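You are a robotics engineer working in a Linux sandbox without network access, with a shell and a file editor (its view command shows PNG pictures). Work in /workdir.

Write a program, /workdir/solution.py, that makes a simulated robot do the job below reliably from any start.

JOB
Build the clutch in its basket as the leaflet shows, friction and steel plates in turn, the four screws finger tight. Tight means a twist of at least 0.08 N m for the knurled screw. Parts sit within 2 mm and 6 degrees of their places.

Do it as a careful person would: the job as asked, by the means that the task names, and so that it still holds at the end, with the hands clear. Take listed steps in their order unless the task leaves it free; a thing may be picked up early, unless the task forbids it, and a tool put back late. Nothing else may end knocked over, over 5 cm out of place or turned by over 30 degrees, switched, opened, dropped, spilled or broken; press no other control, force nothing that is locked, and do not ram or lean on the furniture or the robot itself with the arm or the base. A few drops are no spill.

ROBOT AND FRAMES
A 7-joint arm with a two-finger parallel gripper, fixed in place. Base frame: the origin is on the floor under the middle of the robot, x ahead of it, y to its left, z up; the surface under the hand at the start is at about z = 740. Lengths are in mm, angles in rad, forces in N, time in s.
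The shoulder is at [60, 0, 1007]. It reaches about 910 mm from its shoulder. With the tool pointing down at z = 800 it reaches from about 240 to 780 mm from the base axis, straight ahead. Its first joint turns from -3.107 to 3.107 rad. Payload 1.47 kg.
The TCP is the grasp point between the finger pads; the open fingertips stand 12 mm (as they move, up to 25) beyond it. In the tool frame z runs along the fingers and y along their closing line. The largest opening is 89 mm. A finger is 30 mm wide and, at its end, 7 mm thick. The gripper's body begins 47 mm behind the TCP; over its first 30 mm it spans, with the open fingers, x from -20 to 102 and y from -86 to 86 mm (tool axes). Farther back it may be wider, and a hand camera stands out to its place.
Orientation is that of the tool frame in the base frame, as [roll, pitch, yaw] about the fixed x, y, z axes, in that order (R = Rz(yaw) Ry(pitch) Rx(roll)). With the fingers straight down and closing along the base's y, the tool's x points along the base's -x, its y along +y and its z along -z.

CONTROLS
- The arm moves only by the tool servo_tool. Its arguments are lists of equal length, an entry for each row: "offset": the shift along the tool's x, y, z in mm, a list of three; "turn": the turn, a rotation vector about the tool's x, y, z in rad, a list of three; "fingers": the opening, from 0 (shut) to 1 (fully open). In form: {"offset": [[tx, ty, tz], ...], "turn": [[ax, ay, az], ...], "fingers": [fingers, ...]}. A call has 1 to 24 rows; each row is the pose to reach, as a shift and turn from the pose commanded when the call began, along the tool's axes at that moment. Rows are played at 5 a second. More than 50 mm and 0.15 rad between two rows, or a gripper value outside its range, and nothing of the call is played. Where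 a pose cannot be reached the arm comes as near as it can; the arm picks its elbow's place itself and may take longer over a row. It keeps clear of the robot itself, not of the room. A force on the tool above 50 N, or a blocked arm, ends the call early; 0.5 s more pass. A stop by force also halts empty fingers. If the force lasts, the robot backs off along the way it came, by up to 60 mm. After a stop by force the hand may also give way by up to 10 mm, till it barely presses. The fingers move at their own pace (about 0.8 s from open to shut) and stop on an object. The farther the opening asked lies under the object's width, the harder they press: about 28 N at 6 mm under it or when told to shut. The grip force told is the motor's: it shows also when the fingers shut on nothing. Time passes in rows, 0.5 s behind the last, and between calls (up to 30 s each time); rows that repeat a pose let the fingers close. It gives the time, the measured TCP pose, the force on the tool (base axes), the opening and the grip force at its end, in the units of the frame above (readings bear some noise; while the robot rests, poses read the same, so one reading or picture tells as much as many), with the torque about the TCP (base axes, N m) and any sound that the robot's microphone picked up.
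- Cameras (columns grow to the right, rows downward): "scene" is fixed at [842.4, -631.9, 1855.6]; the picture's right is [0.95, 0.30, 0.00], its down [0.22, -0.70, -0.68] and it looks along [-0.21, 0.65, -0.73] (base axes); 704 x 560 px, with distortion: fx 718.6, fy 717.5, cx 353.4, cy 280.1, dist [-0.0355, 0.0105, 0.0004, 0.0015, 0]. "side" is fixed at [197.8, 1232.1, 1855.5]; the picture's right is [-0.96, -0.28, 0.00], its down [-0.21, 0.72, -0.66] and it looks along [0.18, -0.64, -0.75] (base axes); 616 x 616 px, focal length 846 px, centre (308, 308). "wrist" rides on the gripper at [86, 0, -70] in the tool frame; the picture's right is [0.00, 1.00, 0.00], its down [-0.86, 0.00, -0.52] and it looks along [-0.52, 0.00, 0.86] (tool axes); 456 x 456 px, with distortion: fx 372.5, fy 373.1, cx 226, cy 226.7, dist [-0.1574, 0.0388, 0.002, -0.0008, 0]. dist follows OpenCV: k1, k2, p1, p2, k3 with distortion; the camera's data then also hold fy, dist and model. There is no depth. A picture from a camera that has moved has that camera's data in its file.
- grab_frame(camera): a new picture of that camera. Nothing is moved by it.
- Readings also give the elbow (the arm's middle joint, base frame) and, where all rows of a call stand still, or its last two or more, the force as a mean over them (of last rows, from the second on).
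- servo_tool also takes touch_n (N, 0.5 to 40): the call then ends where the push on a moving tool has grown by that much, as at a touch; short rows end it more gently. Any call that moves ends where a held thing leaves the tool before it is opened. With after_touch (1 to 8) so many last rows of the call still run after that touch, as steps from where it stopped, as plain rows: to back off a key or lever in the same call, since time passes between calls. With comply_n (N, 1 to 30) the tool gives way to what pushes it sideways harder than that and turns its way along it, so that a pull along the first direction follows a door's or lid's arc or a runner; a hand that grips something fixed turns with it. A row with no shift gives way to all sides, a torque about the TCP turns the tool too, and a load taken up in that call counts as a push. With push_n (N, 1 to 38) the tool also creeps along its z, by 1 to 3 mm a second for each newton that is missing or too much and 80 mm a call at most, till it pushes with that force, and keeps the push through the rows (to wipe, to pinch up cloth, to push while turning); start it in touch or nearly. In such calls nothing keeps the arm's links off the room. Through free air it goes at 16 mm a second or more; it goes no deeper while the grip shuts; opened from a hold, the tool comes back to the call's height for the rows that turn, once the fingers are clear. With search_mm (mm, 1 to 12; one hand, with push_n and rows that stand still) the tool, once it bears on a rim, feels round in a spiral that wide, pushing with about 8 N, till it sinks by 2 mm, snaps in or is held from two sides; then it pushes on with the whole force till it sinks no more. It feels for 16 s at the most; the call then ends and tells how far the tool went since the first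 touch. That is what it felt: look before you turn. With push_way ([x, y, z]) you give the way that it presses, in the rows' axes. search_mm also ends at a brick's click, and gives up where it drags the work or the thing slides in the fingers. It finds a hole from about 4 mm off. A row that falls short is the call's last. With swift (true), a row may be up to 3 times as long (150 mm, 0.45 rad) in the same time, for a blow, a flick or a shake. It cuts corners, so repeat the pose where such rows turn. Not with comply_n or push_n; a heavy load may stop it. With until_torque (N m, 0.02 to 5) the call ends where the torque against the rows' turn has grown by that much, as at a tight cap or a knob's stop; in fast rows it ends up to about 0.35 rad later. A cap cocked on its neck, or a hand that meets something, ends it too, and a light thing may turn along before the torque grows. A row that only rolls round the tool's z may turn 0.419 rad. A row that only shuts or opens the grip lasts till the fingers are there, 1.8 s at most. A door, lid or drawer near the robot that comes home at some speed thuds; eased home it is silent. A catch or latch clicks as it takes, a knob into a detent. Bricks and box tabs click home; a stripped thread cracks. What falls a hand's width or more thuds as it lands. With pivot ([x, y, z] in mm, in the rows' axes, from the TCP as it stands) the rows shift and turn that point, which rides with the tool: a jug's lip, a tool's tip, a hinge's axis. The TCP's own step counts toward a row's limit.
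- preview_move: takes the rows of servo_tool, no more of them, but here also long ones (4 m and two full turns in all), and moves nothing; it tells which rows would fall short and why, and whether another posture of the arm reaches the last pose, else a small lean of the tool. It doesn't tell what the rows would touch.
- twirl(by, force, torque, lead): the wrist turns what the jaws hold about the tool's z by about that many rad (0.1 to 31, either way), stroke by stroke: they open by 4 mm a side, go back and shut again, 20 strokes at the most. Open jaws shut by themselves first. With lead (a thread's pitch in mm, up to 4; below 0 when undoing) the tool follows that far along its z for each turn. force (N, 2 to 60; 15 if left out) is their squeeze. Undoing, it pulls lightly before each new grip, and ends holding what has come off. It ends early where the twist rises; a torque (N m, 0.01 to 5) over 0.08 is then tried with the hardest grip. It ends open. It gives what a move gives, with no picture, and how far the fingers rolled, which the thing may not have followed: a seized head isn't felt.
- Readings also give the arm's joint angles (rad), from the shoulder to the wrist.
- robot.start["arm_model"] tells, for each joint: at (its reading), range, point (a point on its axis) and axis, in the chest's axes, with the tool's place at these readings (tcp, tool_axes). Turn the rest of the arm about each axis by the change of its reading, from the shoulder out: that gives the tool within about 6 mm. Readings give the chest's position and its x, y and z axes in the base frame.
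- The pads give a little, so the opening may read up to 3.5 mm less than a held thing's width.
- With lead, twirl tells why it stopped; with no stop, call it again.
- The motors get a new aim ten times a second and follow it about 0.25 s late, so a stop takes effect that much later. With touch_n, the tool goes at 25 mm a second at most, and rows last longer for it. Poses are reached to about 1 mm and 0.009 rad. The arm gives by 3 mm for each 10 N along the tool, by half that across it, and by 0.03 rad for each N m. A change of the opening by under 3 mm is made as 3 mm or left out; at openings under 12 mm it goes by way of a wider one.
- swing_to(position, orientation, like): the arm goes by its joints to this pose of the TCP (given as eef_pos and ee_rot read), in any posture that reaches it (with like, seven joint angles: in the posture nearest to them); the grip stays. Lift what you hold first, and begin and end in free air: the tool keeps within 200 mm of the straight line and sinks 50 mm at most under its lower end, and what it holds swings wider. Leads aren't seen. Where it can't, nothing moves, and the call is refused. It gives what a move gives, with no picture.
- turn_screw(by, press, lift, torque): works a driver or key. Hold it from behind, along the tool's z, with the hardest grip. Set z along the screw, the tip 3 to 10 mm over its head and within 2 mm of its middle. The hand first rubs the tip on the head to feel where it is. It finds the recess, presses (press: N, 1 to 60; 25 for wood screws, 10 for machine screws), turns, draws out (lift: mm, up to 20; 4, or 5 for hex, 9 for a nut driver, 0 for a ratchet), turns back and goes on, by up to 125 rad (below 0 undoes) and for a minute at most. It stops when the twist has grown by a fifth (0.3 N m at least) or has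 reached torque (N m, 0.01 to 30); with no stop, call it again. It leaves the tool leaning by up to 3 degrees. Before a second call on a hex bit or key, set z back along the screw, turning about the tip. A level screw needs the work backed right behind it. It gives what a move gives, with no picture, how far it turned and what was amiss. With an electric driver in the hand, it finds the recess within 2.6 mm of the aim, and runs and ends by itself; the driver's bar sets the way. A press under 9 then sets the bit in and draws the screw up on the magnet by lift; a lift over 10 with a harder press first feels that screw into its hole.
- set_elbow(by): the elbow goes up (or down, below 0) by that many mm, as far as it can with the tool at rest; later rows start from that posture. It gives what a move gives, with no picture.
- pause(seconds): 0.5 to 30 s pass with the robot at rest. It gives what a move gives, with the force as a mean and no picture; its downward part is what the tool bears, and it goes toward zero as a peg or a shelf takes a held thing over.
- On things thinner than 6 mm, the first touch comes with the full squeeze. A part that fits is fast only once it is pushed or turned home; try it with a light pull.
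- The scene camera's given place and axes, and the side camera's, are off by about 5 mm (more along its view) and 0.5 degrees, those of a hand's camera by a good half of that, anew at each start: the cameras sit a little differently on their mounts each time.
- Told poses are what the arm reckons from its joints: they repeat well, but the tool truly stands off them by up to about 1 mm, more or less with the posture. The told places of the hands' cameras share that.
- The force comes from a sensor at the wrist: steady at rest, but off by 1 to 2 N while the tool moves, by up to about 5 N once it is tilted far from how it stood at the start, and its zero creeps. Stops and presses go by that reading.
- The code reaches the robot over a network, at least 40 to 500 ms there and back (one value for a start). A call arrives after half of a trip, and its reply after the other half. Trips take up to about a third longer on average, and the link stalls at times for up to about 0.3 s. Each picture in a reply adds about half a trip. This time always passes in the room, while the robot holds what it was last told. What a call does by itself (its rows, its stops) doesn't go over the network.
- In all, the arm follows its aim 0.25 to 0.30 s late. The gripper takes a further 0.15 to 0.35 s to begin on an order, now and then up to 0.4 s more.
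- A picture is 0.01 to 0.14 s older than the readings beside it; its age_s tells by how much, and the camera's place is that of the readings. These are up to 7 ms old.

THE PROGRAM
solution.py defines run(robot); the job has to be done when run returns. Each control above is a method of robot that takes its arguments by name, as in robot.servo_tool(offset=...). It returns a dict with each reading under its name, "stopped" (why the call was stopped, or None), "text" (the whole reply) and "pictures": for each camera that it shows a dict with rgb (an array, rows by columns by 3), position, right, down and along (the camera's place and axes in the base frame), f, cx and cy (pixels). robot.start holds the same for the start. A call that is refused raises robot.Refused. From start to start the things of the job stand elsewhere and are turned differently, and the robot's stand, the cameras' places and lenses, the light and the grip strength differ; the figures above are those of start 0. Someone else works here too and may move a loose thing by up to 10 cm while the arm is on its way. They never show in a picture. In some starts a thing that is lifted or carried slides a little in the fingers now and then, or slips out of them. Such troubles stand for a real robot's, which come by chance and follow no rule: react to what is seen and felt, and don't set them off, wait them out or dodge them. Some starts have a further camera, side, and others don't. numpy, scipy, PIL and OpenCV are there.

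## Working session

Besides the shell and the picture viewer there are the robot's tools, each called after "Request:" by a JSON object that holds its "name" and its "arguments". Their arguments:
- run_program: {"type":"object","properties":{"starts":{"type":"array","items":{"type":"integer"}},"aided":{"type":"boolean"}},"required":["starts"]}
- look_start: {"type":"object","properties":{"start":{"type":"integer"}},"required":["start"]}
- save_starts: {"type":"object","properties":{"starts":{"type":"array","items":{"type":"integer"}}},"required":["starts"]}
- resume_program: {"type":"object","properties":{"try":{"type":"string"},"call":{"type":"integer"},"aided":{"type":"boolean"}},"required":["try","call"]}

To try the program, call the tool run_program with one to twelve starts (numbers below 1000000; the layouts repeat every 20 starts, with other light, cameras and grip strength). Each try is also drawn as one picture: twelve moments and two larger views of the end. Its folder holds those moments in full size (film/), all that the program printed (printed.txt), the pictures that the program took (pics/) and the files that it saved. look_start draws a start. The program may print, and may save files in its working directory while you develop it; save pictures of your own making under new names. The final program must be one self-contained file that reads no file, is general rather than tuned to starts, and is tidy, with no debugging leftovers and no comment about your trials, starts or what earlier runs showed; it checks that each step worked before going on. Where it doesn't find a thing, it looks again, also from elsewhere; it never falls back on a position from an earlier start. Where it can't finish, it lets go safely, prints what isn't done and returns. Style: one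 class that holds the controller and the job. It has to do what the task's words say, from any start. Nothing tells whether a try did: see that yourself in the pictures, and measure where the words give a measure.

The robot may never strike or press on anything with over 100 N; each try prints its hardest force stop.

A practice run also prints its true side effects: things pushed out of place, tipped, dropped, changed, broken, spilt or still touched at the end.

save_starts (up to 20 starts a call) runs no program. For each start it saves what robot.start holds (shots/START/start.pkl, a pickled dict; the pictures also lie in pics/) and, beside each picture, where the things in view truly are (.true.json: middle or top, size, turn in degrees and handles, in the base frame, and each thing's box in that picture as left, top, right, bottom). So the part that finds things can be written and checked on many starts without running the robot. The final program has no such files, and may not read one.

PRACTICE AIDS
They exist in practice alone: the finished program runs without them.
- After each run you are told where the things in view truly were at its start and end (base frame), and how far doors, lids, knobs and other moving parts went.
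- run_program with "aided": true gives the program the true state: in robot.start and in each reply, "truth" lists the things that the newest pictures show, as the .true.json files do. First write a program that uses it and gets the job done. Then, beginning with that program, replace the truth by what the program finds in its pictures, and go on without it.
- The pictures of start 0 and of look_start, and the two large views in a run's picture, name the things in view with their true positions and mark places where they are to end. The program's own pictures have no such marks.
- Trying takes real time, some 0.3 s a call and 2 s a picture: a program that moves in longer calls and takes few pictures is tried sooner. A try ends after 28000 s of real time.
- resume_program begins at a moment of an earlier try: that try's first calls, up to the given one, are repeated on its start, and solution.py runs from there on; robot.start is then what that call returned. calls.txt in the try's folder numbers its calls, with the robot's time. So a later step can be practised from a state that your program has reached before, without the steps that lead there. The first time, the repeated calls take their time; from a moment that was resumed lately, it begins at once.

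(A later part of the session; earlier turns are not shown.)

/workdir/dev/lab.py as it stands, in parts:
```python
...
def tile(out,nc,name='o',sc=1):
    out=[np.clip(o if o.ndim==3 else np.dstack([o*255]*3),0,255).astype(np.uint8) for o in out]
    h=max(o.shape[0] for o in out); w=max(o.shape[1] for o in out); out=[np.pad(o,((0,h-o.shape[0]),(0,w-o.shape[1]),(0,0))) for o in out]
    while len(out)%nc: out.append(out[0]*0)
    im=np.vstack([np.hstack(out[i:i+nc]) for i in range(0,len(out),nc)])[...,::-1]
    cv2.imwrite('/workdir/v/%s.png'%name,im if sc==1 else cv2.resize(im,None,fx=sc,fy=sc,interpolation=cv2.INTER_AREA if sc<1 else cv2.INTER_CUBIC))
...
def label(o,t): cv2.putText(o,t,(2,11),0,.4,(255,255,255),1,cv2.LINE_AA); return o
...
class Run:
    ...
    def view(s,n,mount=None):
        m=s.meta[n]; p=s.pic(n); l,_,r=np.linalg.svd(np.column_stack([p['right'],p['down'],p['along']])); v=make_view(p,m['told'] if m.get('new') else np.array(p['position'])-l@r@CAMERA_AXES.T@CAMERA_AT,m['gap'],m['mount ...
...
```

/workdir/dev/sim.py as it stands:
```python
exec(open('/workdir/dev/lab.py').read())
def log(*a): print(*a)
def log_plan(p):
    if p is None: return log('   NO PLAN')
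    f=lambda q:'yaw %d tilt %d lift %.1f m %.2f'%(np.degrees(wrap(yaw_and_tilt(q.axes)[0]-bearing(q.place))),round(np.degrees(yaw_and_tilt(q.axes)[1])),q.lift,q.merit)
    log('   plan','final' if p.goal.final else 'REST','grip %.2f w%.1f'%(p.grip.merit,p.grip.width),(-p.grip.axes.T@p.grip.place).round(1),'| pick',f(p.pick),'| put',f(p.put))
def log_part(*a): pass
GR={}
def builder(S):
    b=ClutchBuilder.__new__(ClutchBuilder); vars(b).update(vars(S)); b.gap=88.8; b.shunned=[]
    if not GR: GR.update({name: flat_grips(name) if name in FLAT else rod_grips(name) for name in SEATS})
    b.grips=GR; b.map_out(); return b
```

Request:
{"name": "run_program", "arguments": {"starts": [60,61,63,64,66,67,68,69,70,71]}}

```text
start 60: the program ran to its end; ended at 2451 s after 1568 calls; force stops 0; side effects: none; picture: runs/036_start60/film.png
truly, at the start (base frame, mm): thrust washer middle [503.0, 457.0, 758.0], turned -45.0 degrees; clutch hub middle [473.0, 243.0, 761.0], turned -142.0 degrees; friction plate middle [184.0, 523.0, 757.0], turned -25.0 degrees; steel plate middle [694.0, 108.0, 757.0], turned -46.0 degrees; friction plate middle [283.0, 416.0, 757.0], turned -21.0 degrees; steel plate middle [795.0, 2.0, 757.0], turned -39.0 degrees; friction plate middle [299.0, 629.0, 757.0], turned -17.0 degrees; steel plate middle [908.0, 110.0, 757.0], turned -32.0 degrees; friction plate middle [397.0, 521.0, 757.0], turned -13.0 degrees; push pin middle [726.0, 386.0, 763.0], turned -107.0 degrees; thrust bearing middle [719.0, 317.0, 769.0], turned -45.0 degrees; pressure plate middle [807.0, 216.0, 761.0], turned -41.0 degrees; clutch spring middle [449.0, 345.0, 755.0], turned 54.0 degrees; clutch spring middle [562.0, 434.0, 765.0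], turned 96.0 degrees; clutch spring middle [520.0, 292.0, 751.0], turned 139.0 degrees; clutch spring middle [360.0, 268.0, 755.0], turned 86.0 degrees
truly, at the end (base frame, mm): thrust washer middle [587.0, 360.0, 786.0], turned -140.0 degrees; clutch hub middle [587.0, 360.0, 809.0], turned -135.0 degrees; friction plate middle [587.0, 361.0, 794.0], turned -135.0 degrees; steel plate middle [587.0, 361.0, 801.0], turned 46.0 degrees; friction plate middle [587.0, 361.0, 798.0], turned -135.0 degrees; steel plate middle [587.0, 360.0, 796.0], turned 46.0 degrees; friction plate middle [587.0, 361.0, 803.0], turned -90.0 degrees; steel plate middle [587.0, 361.0, 806.0], turned -44.0 degrees; friction plate middle [587.0, 361.0, 808.0], turned -90.0 degrees; push pin middle [587.0, 360.0, 812.0], turned -137.0 degrees; thrust bearing middle [587.0, 361.0, 810.0], turned -17.0 degrees; pressure plate middle [587.0, 360.0, 812.0], turned -44.0 degrees; clutch spring middle [613.0, 361.0, 814.0], turned 12.0 degrees; clutch spring middle [560.0, 360.0, 814.0], turned -174.0 degrees; clutch spring middle [587.0, 387.0, 814.0], turned -124.0 degrees; clutch spring middle [587.0, 334.0, 814.0], turned 125.0 degrees
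The clutch is built and its four screws are tight.
calls 1567 clock 2450.7 real 4429 built 20 surveys 1

start 61: the program ran to its end; ended at 2426 s after 1467 calls; force stops 0; side effects: none; picture: runs/036_start61/film.png
truly, at the start (base frame, mm): thrust washer middle [467.0, 351.0, 758.0], turned -45.0 degrees; clutch hub middle [428.0, 120.0, 761.0], turned -54.0 degrees; friction plate middle [147.0, 394.0, 757.0], turned -22.0 degrees; steel plate middle [604.0, -19.0, 757.0], turned -45.0 degrees; friction plate middle [250.0, 290.0, 757.0], turned -18.0 degrees; steel plate middle [707.0, -121.0, 757.0], turned -38.0 degrees; friction plate middle [257.0, 504.0, 757.0], turned -14.0 degrees; steel plate middle [817.0, -10.0, 757.0], turned -31.0 degrees; friction plate middle [361.0, 401.0, 757.0], turned -10.0 degrees; push pin middle [554.0, -113.0, 763.0], turned -59.0 degrees; thrust bearing middle [662.0, 188.0, 769.0], turned -46.0 degrees; pressure plate middle [713.0, 92.0, 761.0], turned -40.0 degrees; clutch spring middle [412.0, 243.0, 755.0], turned 151.0 degrees; clutch spring middle [345.0, 168.0, 749.0], turned 39.0 degrees; clutch spring middle [564.0, 175.0, 765.0], turned -99.0 degrees; clutch spring middle [650.0, 366.0, 755.0], turned 142.0 degrees
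truly, at the end (base frame, mm): thrust washer middle [552.0, 254.0, 786.0], turned -150.0 degrees; clutch hub middle [552.0, 255.0, 809.0], turned -44.0 degrees; friction plate middle [552.0, 255.0, 793.0], turned -134.0 degrees; steel plate middle [552.0, 254.0, 801.0], turned 46.0 degrees; friction plate middle [552.0, 255.0, 798.0], turned -134.0 degrees; steel plate middle [552.0, 255.0, 796.0], turned 46.0 degrees; friction plate middle [552.0, 255.0, 803.0], turned -134.0 degrees; steel plate middle [552.0, 254.0, 806.0], turned 46.0 degrees; friction plate middle [552.0, 255.0, 808.0], turned -89.0 degrees; push pin middle [552.0, 254.0, 812.0], turned -45.0 degrees; thrust bearing middle [551.0, 254.0, 810.0], turned -5.0 degrees; pressure plate middle [551.0, 254.0, 812.0], turned -43.0 degrees; clutch spring middle [552.0, 228.0, 814.0], turned -145.0 degrees; clutch spring middle [551.0, 281.0, 814.0], turned 69.0 degrees; clutch spring middle [525.0, 253.0, 814.0], turned -159.0 degrees; clutch spring middle [578.0, 255.0, 814.0], turned 147.0 degrees
The clutch is built and its four screws are tight.
calls 1465 clock 2425.8 real 4644 built 20 surveys 1

start 63: the program ran to its end; ended at 2816 s after 1556 calls; force stops 0; side effects: none; picture: runs/036_start63/film.png
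truly, at the start (base frame, mm): thrust washer middle [503.0, 458.0, 758.0], turned -45.0 degrees; clutch hub middle [463.0, 222.0, 761.0], turned -171.0 degrees; friction plate middle [196.0, 507.0, 757.0], turned -22.0 degrees; steel plate middle [666.0, 32.0, 757.0], turned -40.0 degrees; friction plate middle [301.0, 406.0, 757.0], turned -18.0 degrees; steel plate middle [777.0, -63.0, 757.0], turned -33.0 degrees; friction plate middle [305.0, 619.0, 757.0], turned -14.0 degrees; steel plate middle [878.0, 56.0, 757.0], turned -26.0 degrees; friction plate middle [410.0, 518.0, 757.0], turned -10.0 degrees; push pin middle [726.0, 415.0, 763.0], turned 92.0 degrees; thrust bearing middle [794.0, 373.0, 769.0], turned -46.0 degrees; pressure plate middle [767.0, 151.0, 761.0], turned -35.0 degrees; clutch spring middle [468.0, 328.0, 749.0], turned -87.0 degrees; clutch spring middle [664.0, 429.0, 755.0], turned -159.0 degrees; clutch spring middle [390.0, 312.0, 763.0], turned -12.0 degrees; clutch spring middle [512.0, 415.0, 753.0], turned -150.0 degrees
truly, at the end (base frame, mm): thrust washer middle [587.0, 360.0, 786.0], turned -146.0 degrees; clutch hub middle [587.0, 360.0, 809.0], turned 136.0 degrees; friction plate middle [587.0, 361.0, 794.0], turned -134.0 degrees; steel plate middle [587.0, 360.0, 796.0], turned 46.0 degrees; friction plate middle [587.0, 361.0, 798.0], turned -89.0 degrees; steel plate middle [587.0, 360.0, 801.0], turned 46.0 degrees; friction plate middle [587.0, 361.0, 803.0], turned -89.0 degrees; steel plate middle [587.0, 360.0, 806.0], turned 46.0 degrees; friction plate middle [587.0, 361.0, 808.0], turned -89.0 degrees; push pin middle [587.0, 360.0, 812.0], turned 67.0 degrees; thrust bearing middle [587.0, 360.0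, 810.0], turned -24.0 degrees; pressure plate middle [587.0, 360.0, 812.0], turned -44.0 degrees; clutch spring middle [614.0, 361.0, 814.0], turned -142.0 degrees; clutch spring middle [587.0, 387.0, 814.0], turned -78.0 degrees; clutch spring middle [561.0, 360.0, 814.0], turned -54.0 degrees; clutch spring middle [588.0, 334.0, 814.0], turned -146.0 degrees
The clutch is built and its four screws are tight.
calls 1554 clock 2815.8 real 4852 built 20 surveys 1

start 64: the program ran to its end; ended at 2942 s after 1457 calls; force stops 0; side effects: none; picture: runs/036_start64/film.png
truly, at the start (base frame, mm): thrust washer middle [467.0, 493.0, 758.0], turned -45.0 degrees; clutch hub middle [441.0, 284.0, 761.0], turned 46.0 degrees; friction plate middle [148.0, 545.0, 757.0], turned -22.0 degrees; steel plate middle [610.0, 122.0, 757.0], turned -44.0 degrees; friction plate middle [252.0, 443.0, 757.0], turned -18.0 degrees; steel plate middle [716.0, 21.0, 757.0], turned -37.0 degrees; friction plate middle [258.0, 656.0, 757.0], turned -14.0 degrees; steel plate middle [824.0, 134.0, 757.0], turned -30.0 degrees; friction plate middle [362.0, 554.0, 757.0], turned -10.0 degrees; push pin middle [793.0, 386.0, 763.0], turned 154.0 degrees; thrust bearing middle [674.0, 349.0, 769.0], turned -46.0 degrees; pressure plate middle [718.0, 235.0, 761.0], turned -39.0 degrees; clutch spring middle [503.0, 81.0, 755.0], turned 81.0 degrees; clutch spring middle [449.0, 418.0, 755.0], turned -61.0 degrees; clutch spring middle [381.0, 377.0, 763.0], turned 152.0 degrees; clutch spring middle [681.0, 431.0, 755.0], turned -62.0 degrees
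truly, at the end (base frame, mm): thrust washer middle [552.0, 396.0, 786.0], turned -148.0 degrees; clutch hub middle [552.0, 396.0, 809.0], turned 47.0 degrees; friction plate middle [552.0, 396.0, 798.0], turned -134.0 degrees; steel plate middle [551.0, 396.0, 801.0], turned 46.0 degrees; friction plate middle [552.0, 396.0, 794.0], turned -89.0 degrees; steel plate middle [551.0, 396.0, 796.0], turned 46.0 degrees; friction plate middle [552.0, 396.0, 803.0], turned -89.0 degrees; steel plate middle [551.0, 396.0, 806.0], turned 46.0 degrees; friction plate middle [552.0, 396.0, 808.0], turned -89.0 degrees; push pin middle [551.0, 396.0, 812.0], turned 127.0 degrees; thrust bearing middle [551.0, 396.0, 810.0], turned -26.0 degrees; pressure plate middle [551.0, 396.0, 812.0], turned -43.0 degrees; clutch spring middle [550.0, 423.0, 814.0], turned 159.0 degrees; clutch spring middle [552.0, 369.0, 814.0], turned -100.0 degrees; clutch spring middle [525.0, 395.0, 814.0], turned 106.0 degrees; clutch spring middle [579.0, 397.0, 814.0], turned -91.0 degrees
The clutch is built and its four screws are tight.
calls 1455 clock 2941.3 real 5042 built 20 surveys 1

start 66: the program ran to its end; ended at 2382 s after 1390 calls; force stops 0; side effects: none; picture: runs/036_start66/film.png
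truly, at the start (base frame, mm): thrust washer middle [364.0, 517.0, 758.0], turned -47.0 degrees; clutch hub middle [296.0, 280.0, 761.0], turned -27.0 degrees; friction plate middle [41.0, 588.0, 757.0], turned -17.0 degrees; steel plate middle [490.0, 148.0, 757.0], turned -49.0 degrees; friction plate middle [154.0, 496.0, 757.0], turned -13.0 degrees; steel plate middle [586.0, 38.0, 757.0], turned -42.0 degrees; friction plate middle [140.0, 709.0, 757.0], turned -9.0 degrees; steel plate middle [704.0, 140.0, 757.0], turned -35.0 degrees; friction plate middle [253.0, 617.0, 757.0], turned -5.0 degrees; push pin middle [706.0, 324.0, 763.0], turned 102.0 degrees; thrust bearing middle [547.0, 364.0, 769.0], turned -44.0 degrees; pressure plate middle [608.0, 251.0, 761.0], turned -44.0 degrees; clutch spring middle [352.0, 384.0, 755.0], turned 158.0 degrees; clutch spring middle [327.0, 462.0, 763.0], turned -79.0 degrees; clutch spring middle [194.0, 346.0, 763.0], turned -46.0 degrees; clutch spring middle [508.0, 525.0, 755.0], turned -100.0 degrees
truly, at the end (base frame, mm): thrust washer middle [445.0, 431.0, 786.0], turned -135.0 degrees; clutch hub middle [445.0, 431.0, 809.0], turned 45.0 degrees; friction plate middle [445.0, 431.0, 794.0], turned -90.0 degrees; steel plate middle [445.0, 431.0, 801.0], turned 46.0 degrees; friction plate middle [446.0, 431.0, 798.0], turned -90.0 degrees; steel plate middle [445.0, 431.0, 796.0], turned 46.0 degrees; friction plate middle [445.0, 431.0, 808.0], turned -90.0 degrees; steel plate middle [445.0, 431.0, 806.0], turned 46.0 degrees; friction plate middle [445.0, 431.0, 803.0], turned -90.0 degrees; push pin middle [446.0, 431.0, 812.0], turned -177.0 degrees; thrust bearing middle [446.0, 432.0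, 810.0], turned -43.0 degrees; pressure plate middle [445.0, 431.0, 812.0], turned -43.0 degrees; clutch spring middle [472.0, 432.0, 814.0], turned 102.0 degrees; clutch spring middle [446.0, 404.0, 814.0], turned -48.0 degrees; clutch spring middle [418.0, 430.0, 814.0], turned -122.0 degrees; clutch spring middle [444.0, 458.0, 814.0], turned -53.0 degrees
The clutch is built and its four screws are tight.
calls 1388 clock 2382.1 real 4657 built 20 surveys 1

start 67: the program ran to its end; ended at 2434 s after 1416 calls; force stops 0; side effects: none; picture: runs/036_start67/film.png
truly, at the start (base frame, mm): thrust washer middle [538.0, 351.0, 758.0], turned -45.0 degrees; clutch hub middle [485.0, 146.0, 761.0], turned -41.0 degrees; friction plate middle [232.0, 417.0, 757.0], turned -26.0 degrees; steel plate middle [672.0, -28.0, 757.0], turned -45.0 degrees; friction plate middle [329.0, 308.0, 757.0], turned -22.0 degrees; steel plate middle [776.0, -131.0, 757.0], turned -38.0 degrees; friction plate middle [349.0, 521.0, 757.0], turned -18.0 degrees; steel plate middle [886.0, -21.0, 757.0], turned -31.0 degrees; friction plate middle [446.0, 412.0, 757.0], turned -14.0 degrees; push pin middle [646.0, 156.0, 763.0], turned -69.0 degrees; thrust bearing middle [741.0, 192.0, 769.0], turned -45.0 degrees; pressure plate middle [783.0, 83.0, 761.0], turned -40.0 degrees; clutch spring middle [513.0, 243.0, 755.0], turned 144.0 degrees; clutch spring middle [439.0, 70.0, 755.0], turned 26.0 degrees; clutch spring middle [696.0, 279.0, 765.0], turned -29.0 degrees; clutch spring middle [390.0, 137.0, 749.0], turned -24.0 degrees
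truly, at the end (base frame, mm): thrust washer middle [622.0, 254.0, 786.0], turned 40.0 degrees; clutch hub middle [622.0, 254.0, 809.0], turned -45.0 degrees; friction plate middle [622.0, 255.0, 794.0], turned -134.0 degrees; steel plate middle [622.0, 255.0, 806.0], turned 46.0 degrees; friction plate middle [622.0, 255.0, 798.0], turned -89.0 degrees; steel plate middle [622.0, 255.0, 796.0], turned 46.0 degrees; friction plate middle [622.0, 255.0, 803.0], turned -89.0 degrees; steel plate middle [622.0, 255.0, 801.0], turned 46.0 degrees; friction plate middle [622.0, 255.0, 808.0], turned -89.0 degrees; push pin middle [622.0, 255.0, 812.0], turned -51.0 degrees; thrust bearing middle [622.0, 255.0, 810.0], turned -14.0 degrees; pressure plate middle [622.0, 255.0, 812.0], turned -44.0 degrees; clutch spring middle [622.0, 228.0, 814.0], turned -155.0 degrees; clutch spring middle [622.0, 281.0, 814.0], turned 102.0 degrees; clutch spring middle [595.0, 255.0, 814.0], turned 78.0 degrees; clutch spring middle [649.0, 255.0, 814.0], turned -174.0 degrees
The clutch is built and its four screws are tight.
calls 1414 clock 2434.0 real 4416 built 20 surveys 1

start 68: the program ran to its end; ended at 2852 s after 1536 calls; force stops 0; side effects: none; picture: runs/036_start68/film.png
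truly, at the start (base frame, mm): thrust washer middle [503.0, 458.0, 758.0], turned -45.0 degrees; clutch hub middle [462.0, 230.0, 761.0], turned -46.0 degrees; friction plate middle [179.0, 542.0, 757.0], turned -29.0 degrees; steel plate middle [688.0, 114.0, 757.0], turned -44.0 degrees; friction plate middle [270.0, 428.0, 757.0], turned -25.0 degrees; steel plate middle [793.0, 12.0, 757.0], turned -37.0 degrees; friction plate middle [300.0, 640.0, 757.0], turned -21.0 degrees; steel plate middle [902.0, 124.0, 757.0], turned -30.0 degrees; friction plate middle [392.0, 526.0, 757.0], turned -17.0 degrees; push pin middle [634.0, 495.0, 763.0], turned -10.0 degrees; thrust bearing middle [706.0, 298.0, 769.0], turned -45.0 degrees; pressure plate middle [797.0, 226.0, 761.0], turned -39.0 degrees; clutch spring middle [321.0, 249.0, 755.0], turned 116.0 degrees; clutch spring middle [558.0, 462.0, 753.0], turned 42.0 degrees; clutch spring middle [422.0, 149.0, 755.0], turned 19.0 degrees; clutch spring middle [650.0, 439.0, 748.0], turned -45.0 degrees
truly, at the end (base frame, mm): thrust washer middle [587.0, 360.0, 786.0], turned -144.0 degrees; clutch hub middle [587.0, 360.0, 809.0], turned -44.0 degrees; friction plate middle [587.0, 361.0, 798.0], turned -134.0 degrees; steel plate middle [587.0, 360.0, 801.0], turned 46.0 degrees; friction plate middle [587.0, 361.0, 794.0], turned -89.0 degrees; steel plate middle [587.0, 360.0, 796.0], turned 46.0 degrees; friction plate middle [587.0, 361.0, 808.0], turned -89.0 degrees; steel plate middle [587.0, 360.0, 806.0], turned -44.0 degrees; friction plate middle [587.0, 361.0, 803.0], turned -89.0 degrees; push pin middle [587.0, 360.0, 812.0], turned -50.0 degrees; thrust bearing middle [587.0, 360.0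, 810.0], turned -17.0 degrees; pressure plate middle [587.0, 360.0, 812.0], turned -43.0 degrees; clutch spring middle [560.0, 359.0, 814.0], turned 74.0 degrees; clutch spring middle [588.0, 334.0, 814.0], turned -38.0 degrees; clutch spring middle [586.0, 387.0, 814.0], turned 81.0 degrees; clutch spring middle [614.0, 361.0, 814.0], turned 20.0 degrees
The clutch is built and its four screws are tight.
calls 1533 clock 2852.3 real 5440 built 20 surveys 1

start 69: the program ran to its end; ended at 2599 s after 1399 calls; force stops 0; side effects: none; picture: runs/036_start69/film.png
truly, at the start (base frame, mm): thrust washer middle [396.0, 422.0, 758.0], turned -45.0 degrees; clutch hub middle [366.0, 193.0, 761.0], turned -67.0 degrees; friction plate middle [78.0, 499.0, 757.0], turned -27.0 degrees; steel plate middle [531.0, 43.0, 757.0], turned -45.0 degrees; friction plate middle [174.0, 389.0, 757.0], turned -23.0 degrees; steel plate middle [634.0, -60.0, 757.0], turned -38.0 degrees; friction plate middle [196.0, 601.0, 757.0], turned -19.0 degrees; steel plate middle [745.0, 50.0, 757.0], turned -31.0 degrees; friction plate middle [291.0, 491.0, 757.0], turned -15.0 degrees; push pin middle [674.0, 281.0, 763.0], turned -15.0 degrees; thrust bearing middle [600.0, 263.0, 769.0], turned -45.0 degrees; pressure plate middle [641.0, 153.0, 761.0], turned -40.0 degrees; clutch spring middle [264.0, 279.0, 763.0], turned -106.0 degrees; clutch spring middle [543.0, 261.0, 757.0], turned 19.0 degrees; clutch spring middle [422.0, 399.0, 753.0], turned 70.0 degrees; clutch spring middle [566.0, 450.0, 755.0], turned -140.0 degrees
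truly, at the end (base frame, mm): thrust washer middle [481.0, 325.0, 786.0], turned -132.0 degrees; clutch hub middle [481.0, 325.0, 809.0], turned -134.0 degrees; friction plate middle [481.0, 325.0, 794.0], turned -134.0 degrees; steel plate middle [481.0, 325.0, 801.0], turned 46.0 degrees; friction plate middle [481.0, 325.0, 798.0], turned -134.0 degrees; steel plate middle [481.0, 325.0, 796.0], turned 46.0 degrees; friction plate middle [481.0, 325.0, 808.0], turned -89.0 degrees; steel plate middle [481.0, 325.0, 806.0], turned 46.0 degrees; friction plate middle [481.0, 325.0, 803.0], turned -89.0 degrees; push pin middle [481.0, 326.0, 812.0], turned -76.0 degrees; thrust bearing middle [481.0, 326.0, 810.0], turned -19.0 degrees; pressure plate middle [481.0, 325.0, 812.0], turned -45.0 degrees; clutch spring middle [481.0, 352.0, 814.0], turned -71.0 degrees; clutch spring middle [454.0, 325.0, 814.0], turned 13.0 degrees; clutch spring middle [481.0, 299.0, 814.0], turned 83.0 degrees; clutch spring middle [508.0, 326.0, 814.0], turned -121.0 degrees
The clutch is built and its four screws are tight.
calls 1397 clock 2598.7 real 4782 built 20 surveys 1

start 70: the program ran to its end; ended at 2366 s after 1486 calls; force stops 0; side effects: none; picture: runs/036_start70/film.png
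truly, at the start (base frame, mm): thrust washer middle [397.0, 422.0, 758.0], turned -45.0 degrees; clutch hub middle [368.0, 210.0, 761.0], turned 45.0 degrees; friction plate middle [71.0, 480.0, 757.0], turned -15.0 degrees; steel plate middle [528.0, 15.0, 757.0], turned -41.0 degrees; friction plate middle [186.0, 390.0, 757.0], turned -11.0 degrees; steel plate middle [638.0, -81.0, 757.0], turned -34.0 degrees; friction plate middle [166.0, 603.0, 757.0], turned -7.0 degrees; steel plate middle [740.0, 36.0, 757.0], turned -27.0 degrees; friction plate middle [281.0, 514.0, 757.0], turned -3.0 degrees; push pin middle [591.0, 327.0, 763.0], turned 39.0 degrees; thrust bearing middle [600.0, 263.0, 769.0], turned -45.0 degrees; pressure plate middle [630.0, 132.0, 761.0], turned -36.0 degrees; clutch spring middle [278.0, 178.0, 755.0], turned 72.0 degrees; clutch spring middle [472.0, 206.0, 748.0], turned -11.0 degrees; clutch spring middle [408.0, 266.0, 750.0], turned 149.0 degrees; clutch spring middle [258.0, 219.0, 755.0], turned -14.0 degrees
truly, at the end (base frame, mm): thrust washer middle [481.0, 325.0, 786.0], turned -132.0 degrees; clutch hub middle [481.0, 325.0, 809.0], turned 45.0 degrees; friction plate middle [481.0, 325.0, 794.0], turned -134.0 degrees; steel plate middle [481.0, 325.0, 801.0], turned 45.0 degrees; friction plate middle [481.0, 325.0, 798.0], turned -134.0 degrees; steel plate middle [481.0, 325.0, 796.0], turned 45.0 degrees; friction plate middle [481.0, 325.0, 808.0], turned -89.0 degrees; steel plate middle [481.0, 325.0, 806.0], turned 45.0 degrees; friction plate middle [481.0, 325.0, 803.0], turned -89.0 degrees; push pin middle [481.0, 325.0, 812.0], turned 15.0 degrees; thrust bearing middle [481.0, 325.0, 810.0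], turned -36.0 degrees; pressure plate middle [481.0, 325.0, 812.0], turned 46.0 degrees; clutch spring middle [481.0, 298.0, 814.0], turned 121.0 degrees; clutch spring middle [507.0, 325.0, 814.0], turned -32.0 degrees; clutch spring middle [454.0, 324.0, 814.0], turned -77.0 degrees; clutch spring middle [480.0, 351.0, 814.0], turned 35.0 degrees
The clutch is built and its four screws are tight.
calls 1480 clock 2366.0 real 4605 built 20 surveys 1

start 71: the program ran to its end; ended at 2380 s after 1438 calls; force stops 0; side effects: none; picture: runs/036_start71/film.png
truly, at the start (base frame, mm): thrust washer middle [432.0, 528.0, 758.0], turned -45.0 degrees; clutch hub middle [395.0, 305.0, 761.0], turned -44.0 degrees; friction plate middle [119.0, 592.0, 757.0], turned -25.0 degrees; steel plate middle [603.0, 123.0, 757.0], turned -39.0 degrees; friction plate middle [218.0, 484.0, 757.0], turned -21.0 degrees; steel plate middle [715.0, 30.0, 757.0], turned -32.0 degrees; friction plate middle [234.0, 697.0, 757.0], turned -17.0 degrees; steel plate middle [814.0, 151.0, 757.0], turned -25.0 degrees; friction plate middle [333.0, 589.0, 757.0], turned -13.0 degrees; push pin middle [660.0, 470.0, 763.0], turned -4.0 degrees; thrust bearing middle [678.0, 377.0, 769.0], turned -44.0 degrees; pressure plate middle [721.0, 269.0, 761.0], turned -44.0 degrees; clutch spring middle [248.0, 343.0, 755.0], turned -125.0 degrees; clutch spring middle [476.0, 521.0, 753.0], turned -13.0 degrees; clutch spring middle [424.0, 384.0, 749.0], turned 127.0 degrees; clutch spring middle [435.0, 451.0, 765.0], turned 96.0 degrees
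truly, at the end (base frame, mm): thrust washer middle [517.0, 431.0, 786.0], turned -132.0 degrees; clutch hub middle [516.0, 431.0, 809.0], turned -43.0 degrees; friction plate middle [516.0, 431.0, 798.0], turned -89.0 degrees; steel plate middle [516.0, 431.0, 796.0], turned 46.0 degrees; friction plate middle [516.0, 431.0, 794.0], turned -89.0 degrees; steel plate middle [516.0, 431.0, 801.0], turned 46.0 degrees; friction plate middle [516.0, 431.0, 808.0], turned -90.0 degrees; steel plate middle [516.0, 431.0, 806.0], turned 46.0 degrees; friction plate middle [516.0, 431.0, 803.0], turned -89.0 degrees; push pin middle [516.0, 431.0, 812.0], turned -47.0 degrees; thrust bearing middle [516.0, 431.0, 810.0], turned -28.0 degrees; pressure plate middle [516.0, 431.0, 812.0], turned -43.0 degrees; clutch spring middle [517.0, 405.0, 814.0], turned -98.0 degrees; clutch spring middle [515.0, 458.0, 814.0], turned 137.0 degrees; clutch spring middle [543.0, 432.0, 814.0], turned 47.0 degrees; clutch spring middle [489.0, 431.0, 814.0], turned 140.0 degrees
The clutch is built and its four screws are tight.
calls 1436 clock 2379.8 real 4478 built 20 surveys 1
```

```bash
cd /workdir && W=200 python3 dev/att.py 036_ | cut -c1-210; ls runs/036_start60/film | tail -5
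```

```text
## 036_start60
1055 screw (483 254 748 a-0.1 m0.53) f g-0.09 w16.2 146/-3>-37/90 hold[-3, 0, 0] r0 m0.69 g16.1 OK0.9
1377 screw (486 247 751 a-1.0 m0.33) look_about (479 253 747 a-0.1 m0.64) (482 246 751 a-1.0 m0.26) look_about (471 249 748 a-0.1 m0.65) (471 249 748 a-0.1 m0.60) f g-0.09 w16.2 -94/-3>24/90 OK0.91
## 036_start61
158 washer (467 351 758 a1.0 m0.95) f g0.00 w37.8 89/0>2/0 put10.4 srch-1.6 OK0.76
431 steel (816 -10 756 a1.0 m0.78) f g-0.97 w73.2 -35/24>12/24 hold[0, -2, -4] r0 m0.52 g79.6 NOTSEAT[-0.1, 0.1, 2.6]/0.35/1.0 OK0.48
## 036_start63
544 bearin (794 373 768 a1.0 m0.90) f g-0.60 w23.8 -5/36>10/36 hold[0, 0, 1] r4 m0.9 g23.9 OK0.62
623 spring (468 327 748 a0.0 m0.86) f g-0.03 w16.6 143/-20>89/70 hold[-4, 0, 1] r0 m0.77 g16.7 OK0.81
1262 screw (596 448 758 a-0.1 m0.63) R g-1.39 w10.0 -167/0>9/0 LL0.3/0.29
1278 screw (597 448 758 a-0.1 m0.60) R g-1.39 w10.0 -168/0>9/0 LL0.1/0.23
1292 screw (596 448 758 a-0.1 m0.61) R g-1.39 w10.0 -167/0>9/0 LL0.2/0.22
1306 screw (597 448 758 a-0.1 m0.62) R g-1.39 w10.0 -168/0>9/0 LL0.2/0.23
1320 screw (597 448 758 a-0.1 m0.60) R g-1.39 w10.0 -168/0>9/0 LL0.8/0.2
1334 screw (597 447 758 a-0.1 m0.60) R g-1.01 w4.9 -80/17^2.2>77/10 pk1.3/0.0
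1393 screw (483 246 752 a-0.9 m0.20) look_about (467 248 748 a-0.1 m0.63) (467 248 748 a-0.1 m0.54) f g-0.09 w16.2 -93/-3>25/90 OK0.96
## 036_start64
156 washer (467 493 758 a1.0 m0.95) f g0.00 w37.8 89/0>6/0 hold[0, 0, 0] r7 m0.88 g37.5 OK0.78
309 fricti (148 544 756 a1.0 m0.86) f g0.00 w73.2 59/0>-11/0 pk2.0/78.1 hold[1, 0, -5] r0 m0.68 g78.1 OK0.59
388 fricti (257 656 756 a1.0 m0.86) f g0.00 w73.2 56/0>15/0 pk1.7/78.1 hold[0, 0, -4] r0 m0.71 g78.1 OK0.56
467 fricti (361 553 756 a1.0 m0.85) f g0.00 w73.2 72/0>15/0 pk1.7/77.2 OK0.66
847 screw (447 290 747 a-0.1 m0.59) f g-0.09 w16.2 148/-3>84/90 put2.7 srch2.3 OK0.92
1332 screw (445 287 747 a-0.1 m0.61) f g-0.09 w16.2 148/-3>-26/90 hold[0, 0, 2] r0 m0.58 g16.1 OK0.95
## 036_start66
541 bearin (548 363 769 a1.0 m0.98) f g-0.40 w23.8 8/24>-3/24 hold[-2, 0, 2] r0 m0.64 g24.0 OK0.59
1217 screw (365 329 763 a0.9 m-0.38) look_about (351 108 775 a1.0 m-0.21) (145 334 780 a-0.1 m-0.27) (321 368 748 a-0.1 m0.55) (321 368 748 a-0.1 m0.56) f g-0.09 w16.2 -111/-3>45/90 OK0.88
## 036_start67
## 036_start68
424 steel (901 123 756 a1.0 m0.75) f g-2.13 w73.2 31/54>-9/54 hold[1, 3, -4] r1 m0.57 g80.5 OK0.49
542 bearin (706 298 769 a1.0 m0.95) f g-0.40 w23.8 -5/24>10/24 hold[2, 0, -1] r6 m0.72 g23.9 OK0.66
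621 spring (650 438 748 a0.0 m0.86) R g-0.15 w16.6 43/10>-29/10 hold[-3, 0, -3] r0 m0.74 g16.7 put2.7 put2.6 put2.9
767 spring (559 462 750 a0.2 m0.80) f g-0.40 w16.6 90/10>28/90 LL2.4/0.71 hold[0, 0, 0] r16 m0.92 g16.7 put15.6 srch-3.6 OK0.67
813 spring (321 249 754 a1.0 m0.75) f g0.00 w16.6 1/0>-35/0 put15.0 srch-0.8 OK0.81
1130 fasten at0.2 ran4 at0.1 tw7F tw8T OK0.94
## 036_start69
467 fricti (195 601 756 a1.0 m0.88) f g0.00 w73.2 48/0>16/0 pk1.6/78.1 hold[0, 0, -4] r0 m0.73 g78.1 OK0.67
549 bearin (599 263 769 a1.0 m0.99) f g-0.40 w23.8 -2/24>7/24 hold[-1, 0, 1] r7 m0.71 g23.9 OK0.61
1003 screw (374 220 748 a-0.1 m0.63) f g-0.09 w16.2 149/-3>-56/90 REF steer put4.5 srch-1.6 OK0.93
## 036_start70
188 hub (368 209 761 a1.0 m0.68) f g0.00 w63.6 -34/0>-37/0 hold[-1, 0, 5] r0 m0.65 g63.9 OK0.74
594 pressu (629 131 760 a1.0 m0.92) f g-0.40 w23.6 41/24>7/24 !left hold[4, 1, 3] r3 m0.1 g11.5 LOST look_about
712 spring (362 204 748 a0.0 m0.84) f g-0.15 w16.6 -28/-10>101/80 REF steer put14.2 srch-0.6 OK0.77
839 spring (404 273 749 a0.0 m0.77) f g-0.15 w16.6 -166/-10>-41/80 LL2.4/0.76 OK0.74
## 036_start71
421 steel (814 151 756 a1.0 m0.80) f g-1.13 w73.2 -46/24>-8/24 hold[1, -2, -3] r2 m0.66 g80.9 OK0.48
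624 spring (424 384 749 a0.0 m0.80) f g-0.06 w16.6 172/-20>79/70 hold[-3, 0, 1] r0 m0.77 g16.9 OK0.73
1151 screw (413 328 749 a-0.1 m0.50) f g-0.09 w16.2 122/-3>-27/90 put4.8 srch0.3 OK0.94
07_1053s.png
08_1304s.png
09_1604s.png
10_2187s.png
11_2451s.png
```

```bash
cd /workdir && cat > dev/ends.py <<'EOF'
"""last wrist picture of each run with a prefix"""
import sys,glob,cv2,numpy as np
out=[]
for d in sorted(glob.glob('/workdir/runs/'+sys.argv[1]+'*')):
    f=sorted(glob.glob(d+'/pics/*_wrist.png'),key=lambda f:int(f.split('/')[-1].split('_')[0]))[-1]
    im=cv2.resize(cv2.imread(f)[40:380,58:398],(300,300),interpolation=cv2.INTER_AREA); cv2.putText(im,d.split('_')[-1],(3,14),0,.5,(255,255,255),1,cv2.LINE_AA); out.append(im)
while len(out)%5: out.append(out[0]*0)
cv2.imwrite('/workdir/v/o.png',np.vstack([np.hstack(out[i:i+5]) for i in range(0,len(out),5)]))
EOF
python3 dev/ends.py 036_
```

```text
(no output)
```

View /workdir/v/o.png

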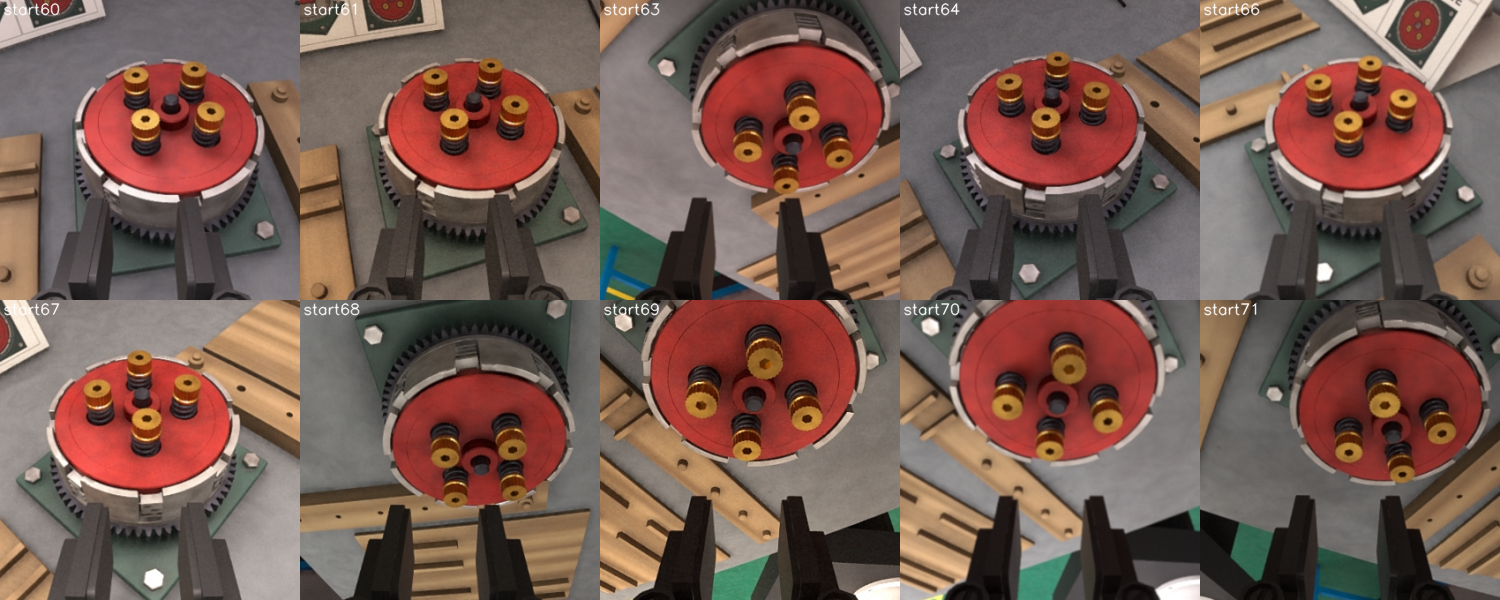

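View /workdir/runs/036_start63/film.png

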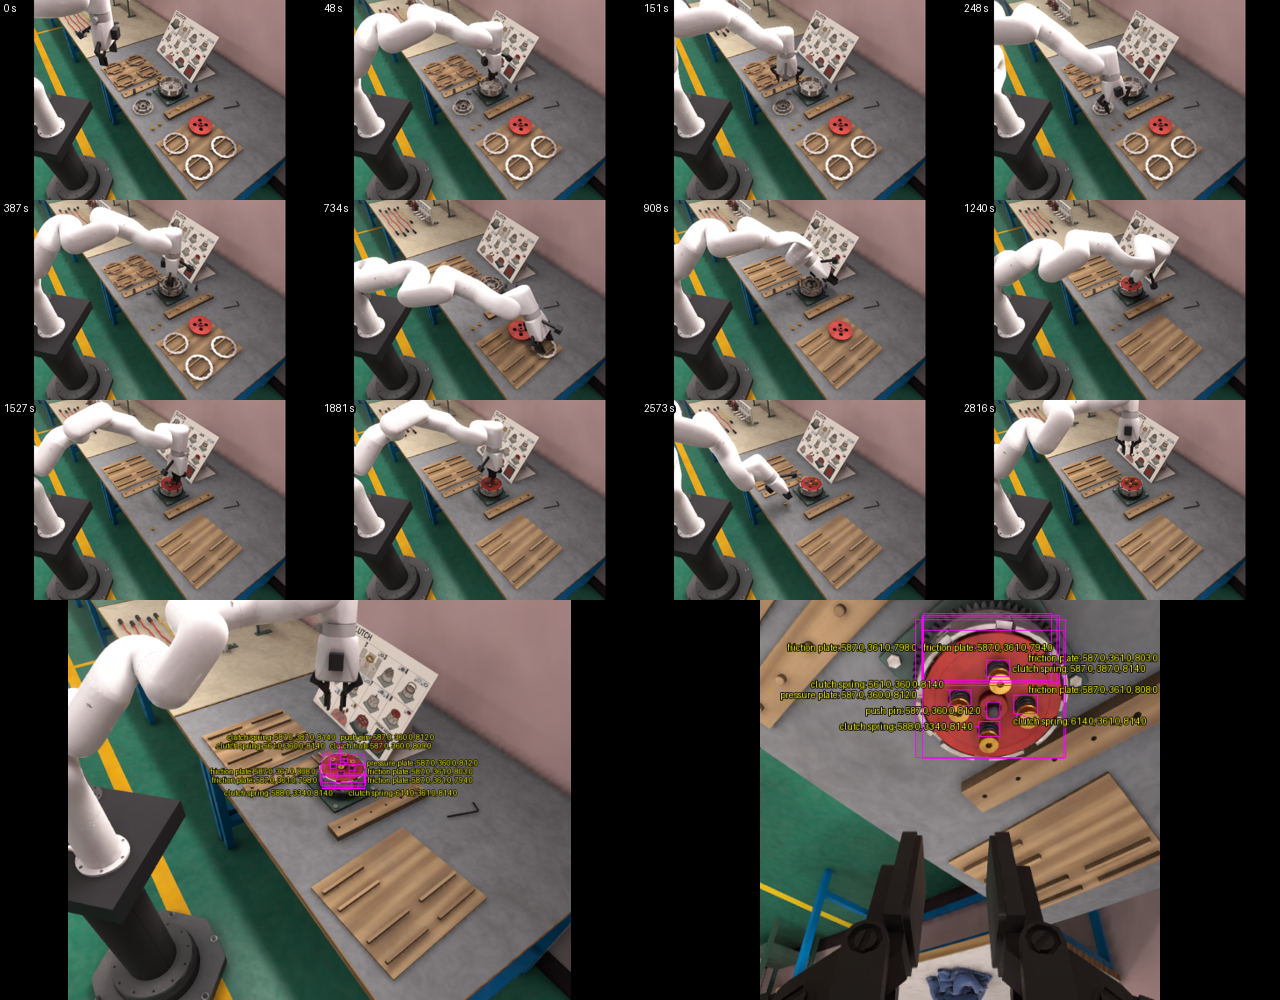

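```bash
cd /workdir && awk '$1>=594 && $1<=680' runs/036_start70/log.txt | cut -c1-200; awk '$1>=1262 && $1<=1395' runs/036_start63/log.txt | cut -c1-170 | tail -28; cat > /tmp/g.py <<'EOF'
exec(open('/workdir/dev/sim.py').read())
R=Run('036_start70'); ns=[n for n in sorted(R.meta) if 600<=n<=650]; print(ns)
out=[label(cv2.resize(R.view(n).rgb,(300,300)),str(n)) for n in ns[:10]]
R=Run('036_start63'); ns=[n for n in sorted(R.meta) if 1278<=n<=1293]; print(ns)
out+=[label(cv2.resize(R.view(n).rgb,(300,300)),str(n)) for n in ns[:5]]
tile(out,5)
EOF
python3 /tmp/g.py
```

```text
 594    reg [-0.23 -0.14 -0.73] 0.03 0.71
 594    reg [-0.19 -0.52 -0.76] 0.02 0.69
 594    inspect [ 0.21 -0.14 -0.12] 0.56 1.0
 594 == pressure plate 11 clock 829 real 1100
 601 fit pressure plate [629.8 131.6 760.8] [0. 0. 1.] 0.92 
 601    plan final grip -0.40 w23.6 [-18.5   0.   45.6] | pick yaw 41 tilt 24 lift 0.0 m 0.97 | put yaw 7 tilt 24 lift 7.3 m 0.78
 605    last look [-0.11 -0.15 -0.  ] 0.9
 613    picked 0.3 23.9 23.6 [-1.7, 0.8, 2.3] 28.2 
 616 ! swing_to the held thing left the tool; the commanded pose is now the measured one
 618    hold [3.94 1.43 3.4 ] [-2.   3.3 -1.4] 0.1 11.5
 618    LOST at [593.98 208.73 815.7 ]
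 619 look about [593.98 208.73 815.7 ]
 631   flat [('press', 0.92)] 
 631 == pressure plate 11 clock 878 real 1151
 637 fit pressure plate [616.2 164.2 760.8] [0. 0. 1.] 0.93 
 637    plan final grip -0.20 w23.6 [-7.2 -0.  47.8] | pick yaw -8 tilt 12 lift 0.0 m 0.99 | put yaw 52 tilt 12 lift 11.6 m 0.51
 641    last look [-0.28  0.11 -0.  ] 0.93
 647    picked 0.1 23.9 23.6 [0.3, 0.3, 2.0] 28.2 
 653    hold [ 0.89  0.09 -0.72] [0.3 0.1 0.1] 0.78 23.9
 653    reg [-0.03 -0.22 -0.57] 0.03 0.4
 660    put 0.4 [0.29 0.07 0.4 ] [-0.8, -0.1, 0.0] 
 669    reg [ 0.28 -0.15 -1.13] 0.15 0.71
 669    reg [-0.07 -0.29 -0.28] -0.04 0.73
 669    inspect [-0.13 -0.39  0.73] 0.77 1.0
 669 == spring 12 clock 928 real 1212
1288 fit screw [597.2 448.  758.3] [ 0.78 -0.62 -0.05] 0.6 
1288    plan REST grip -1.39 w10.0 [ 9.   5.5 28.2] | pick yaw -168 tilt 0 lift 0.0 m 0.08 | put yaw 9 tilt 0 lift 0.0 m 0.99
1292    last look [-0.12  0.06  0.  ] 0.23
1292 == screw 19 clock 2309 real 3873
1302 fit screw [596.9 448.1 758.5] [ 0.78 -0.62 -0.05] 0.61 
1302    plan REST grip -1.39 w10.0 [ 9.   5.5 28.2] | pick yaw -167 tilt 0 lift 0.0 m -0.62 | put yaw 9 tilt 0 lift 0.0 m 0.99
1306    last look [-0.17  0.13  0.  ] 0.22
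1306 == screw 19 clock 2340 real 3899
1316 fit screw [597.  448.1 758.5] [ 0.78 -0.63 -0.05] 0.62 
1316    plan REST grip -1.39 w10.0 [ 9.   5.5 28.2] | pick yaw -168 tilt 0 lift 0.0 m -1.32 | put yaw 9 tilt 0 lift 0.0 m 0.99
1320    last look [-0.06 -0.23 -0.  ] 0.23
1320 == screw 19 clock 2370 real 3928
1330 fit screw [597.3 448.1 758.5] [ 0.78 -0.62 -0.05] 0.6 
1330    plan REST grip -1.39 w10.0 [ 9.   5.5 28.2] | pick yaw -168 tilt 0 lift 0.0 m -2.02 | put yaw 9 tilt 0 lift 0.0 m 0.99
1334    last look [-0.76 -0.18  0.  ] 0.2
1334 == screw 19 clock 2401 real 3953
1344 fit screw [597.1 447.9 758.5] [ 0.78 -0.62 -0.05] 0.6 
1344    plan REST grip -1.01 w4.9 [16.7  0.  24.8] | pick yaw -80 tilt 17 lift 2.2 m -0.12 | put yaw 77 tilt 10 lift 0.0 m 0.95
1348    last look [-0.81  0.51  0.  ] 0.69
1354    picked 1.3 0.0 4.9 [-1.6, 0.9, 4.5] 22.4 
1356 == screw 19 clock 2446 real 4002
1368 fit screw [601.7 448.9 757.3] [ 0.86 -0.51 -0.05] 0.63 
1368    plan REST grip -1.59 w10.0 [-18.   -5.5  23.2] | pick yaw 19 tilt 15 lift 0.0 m 0.99 | put yaw -9 tilt 30 lift 0.0 m 0.99
1372    last look [ 0.18 -0.31  0.  ] 0.65
1379    picked -0.2 10.1 10.0 [-0.8, 0.9, 0.3] 21.0 
1386    hold [-0.29 -0.07 -0.31] [-0.  0.  0.] 0.72 10.1
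1390    put 0.2 [-0.12 -0.17  0.17] [-0.7, 0.7, 0.3] 
1393 == screw 19 clock 2508 real 4080
[601, 605, 618, 622, 625, 628, 631, 634, 637, 641]
[1278, 1282, 1285, 1288, 1292]
```

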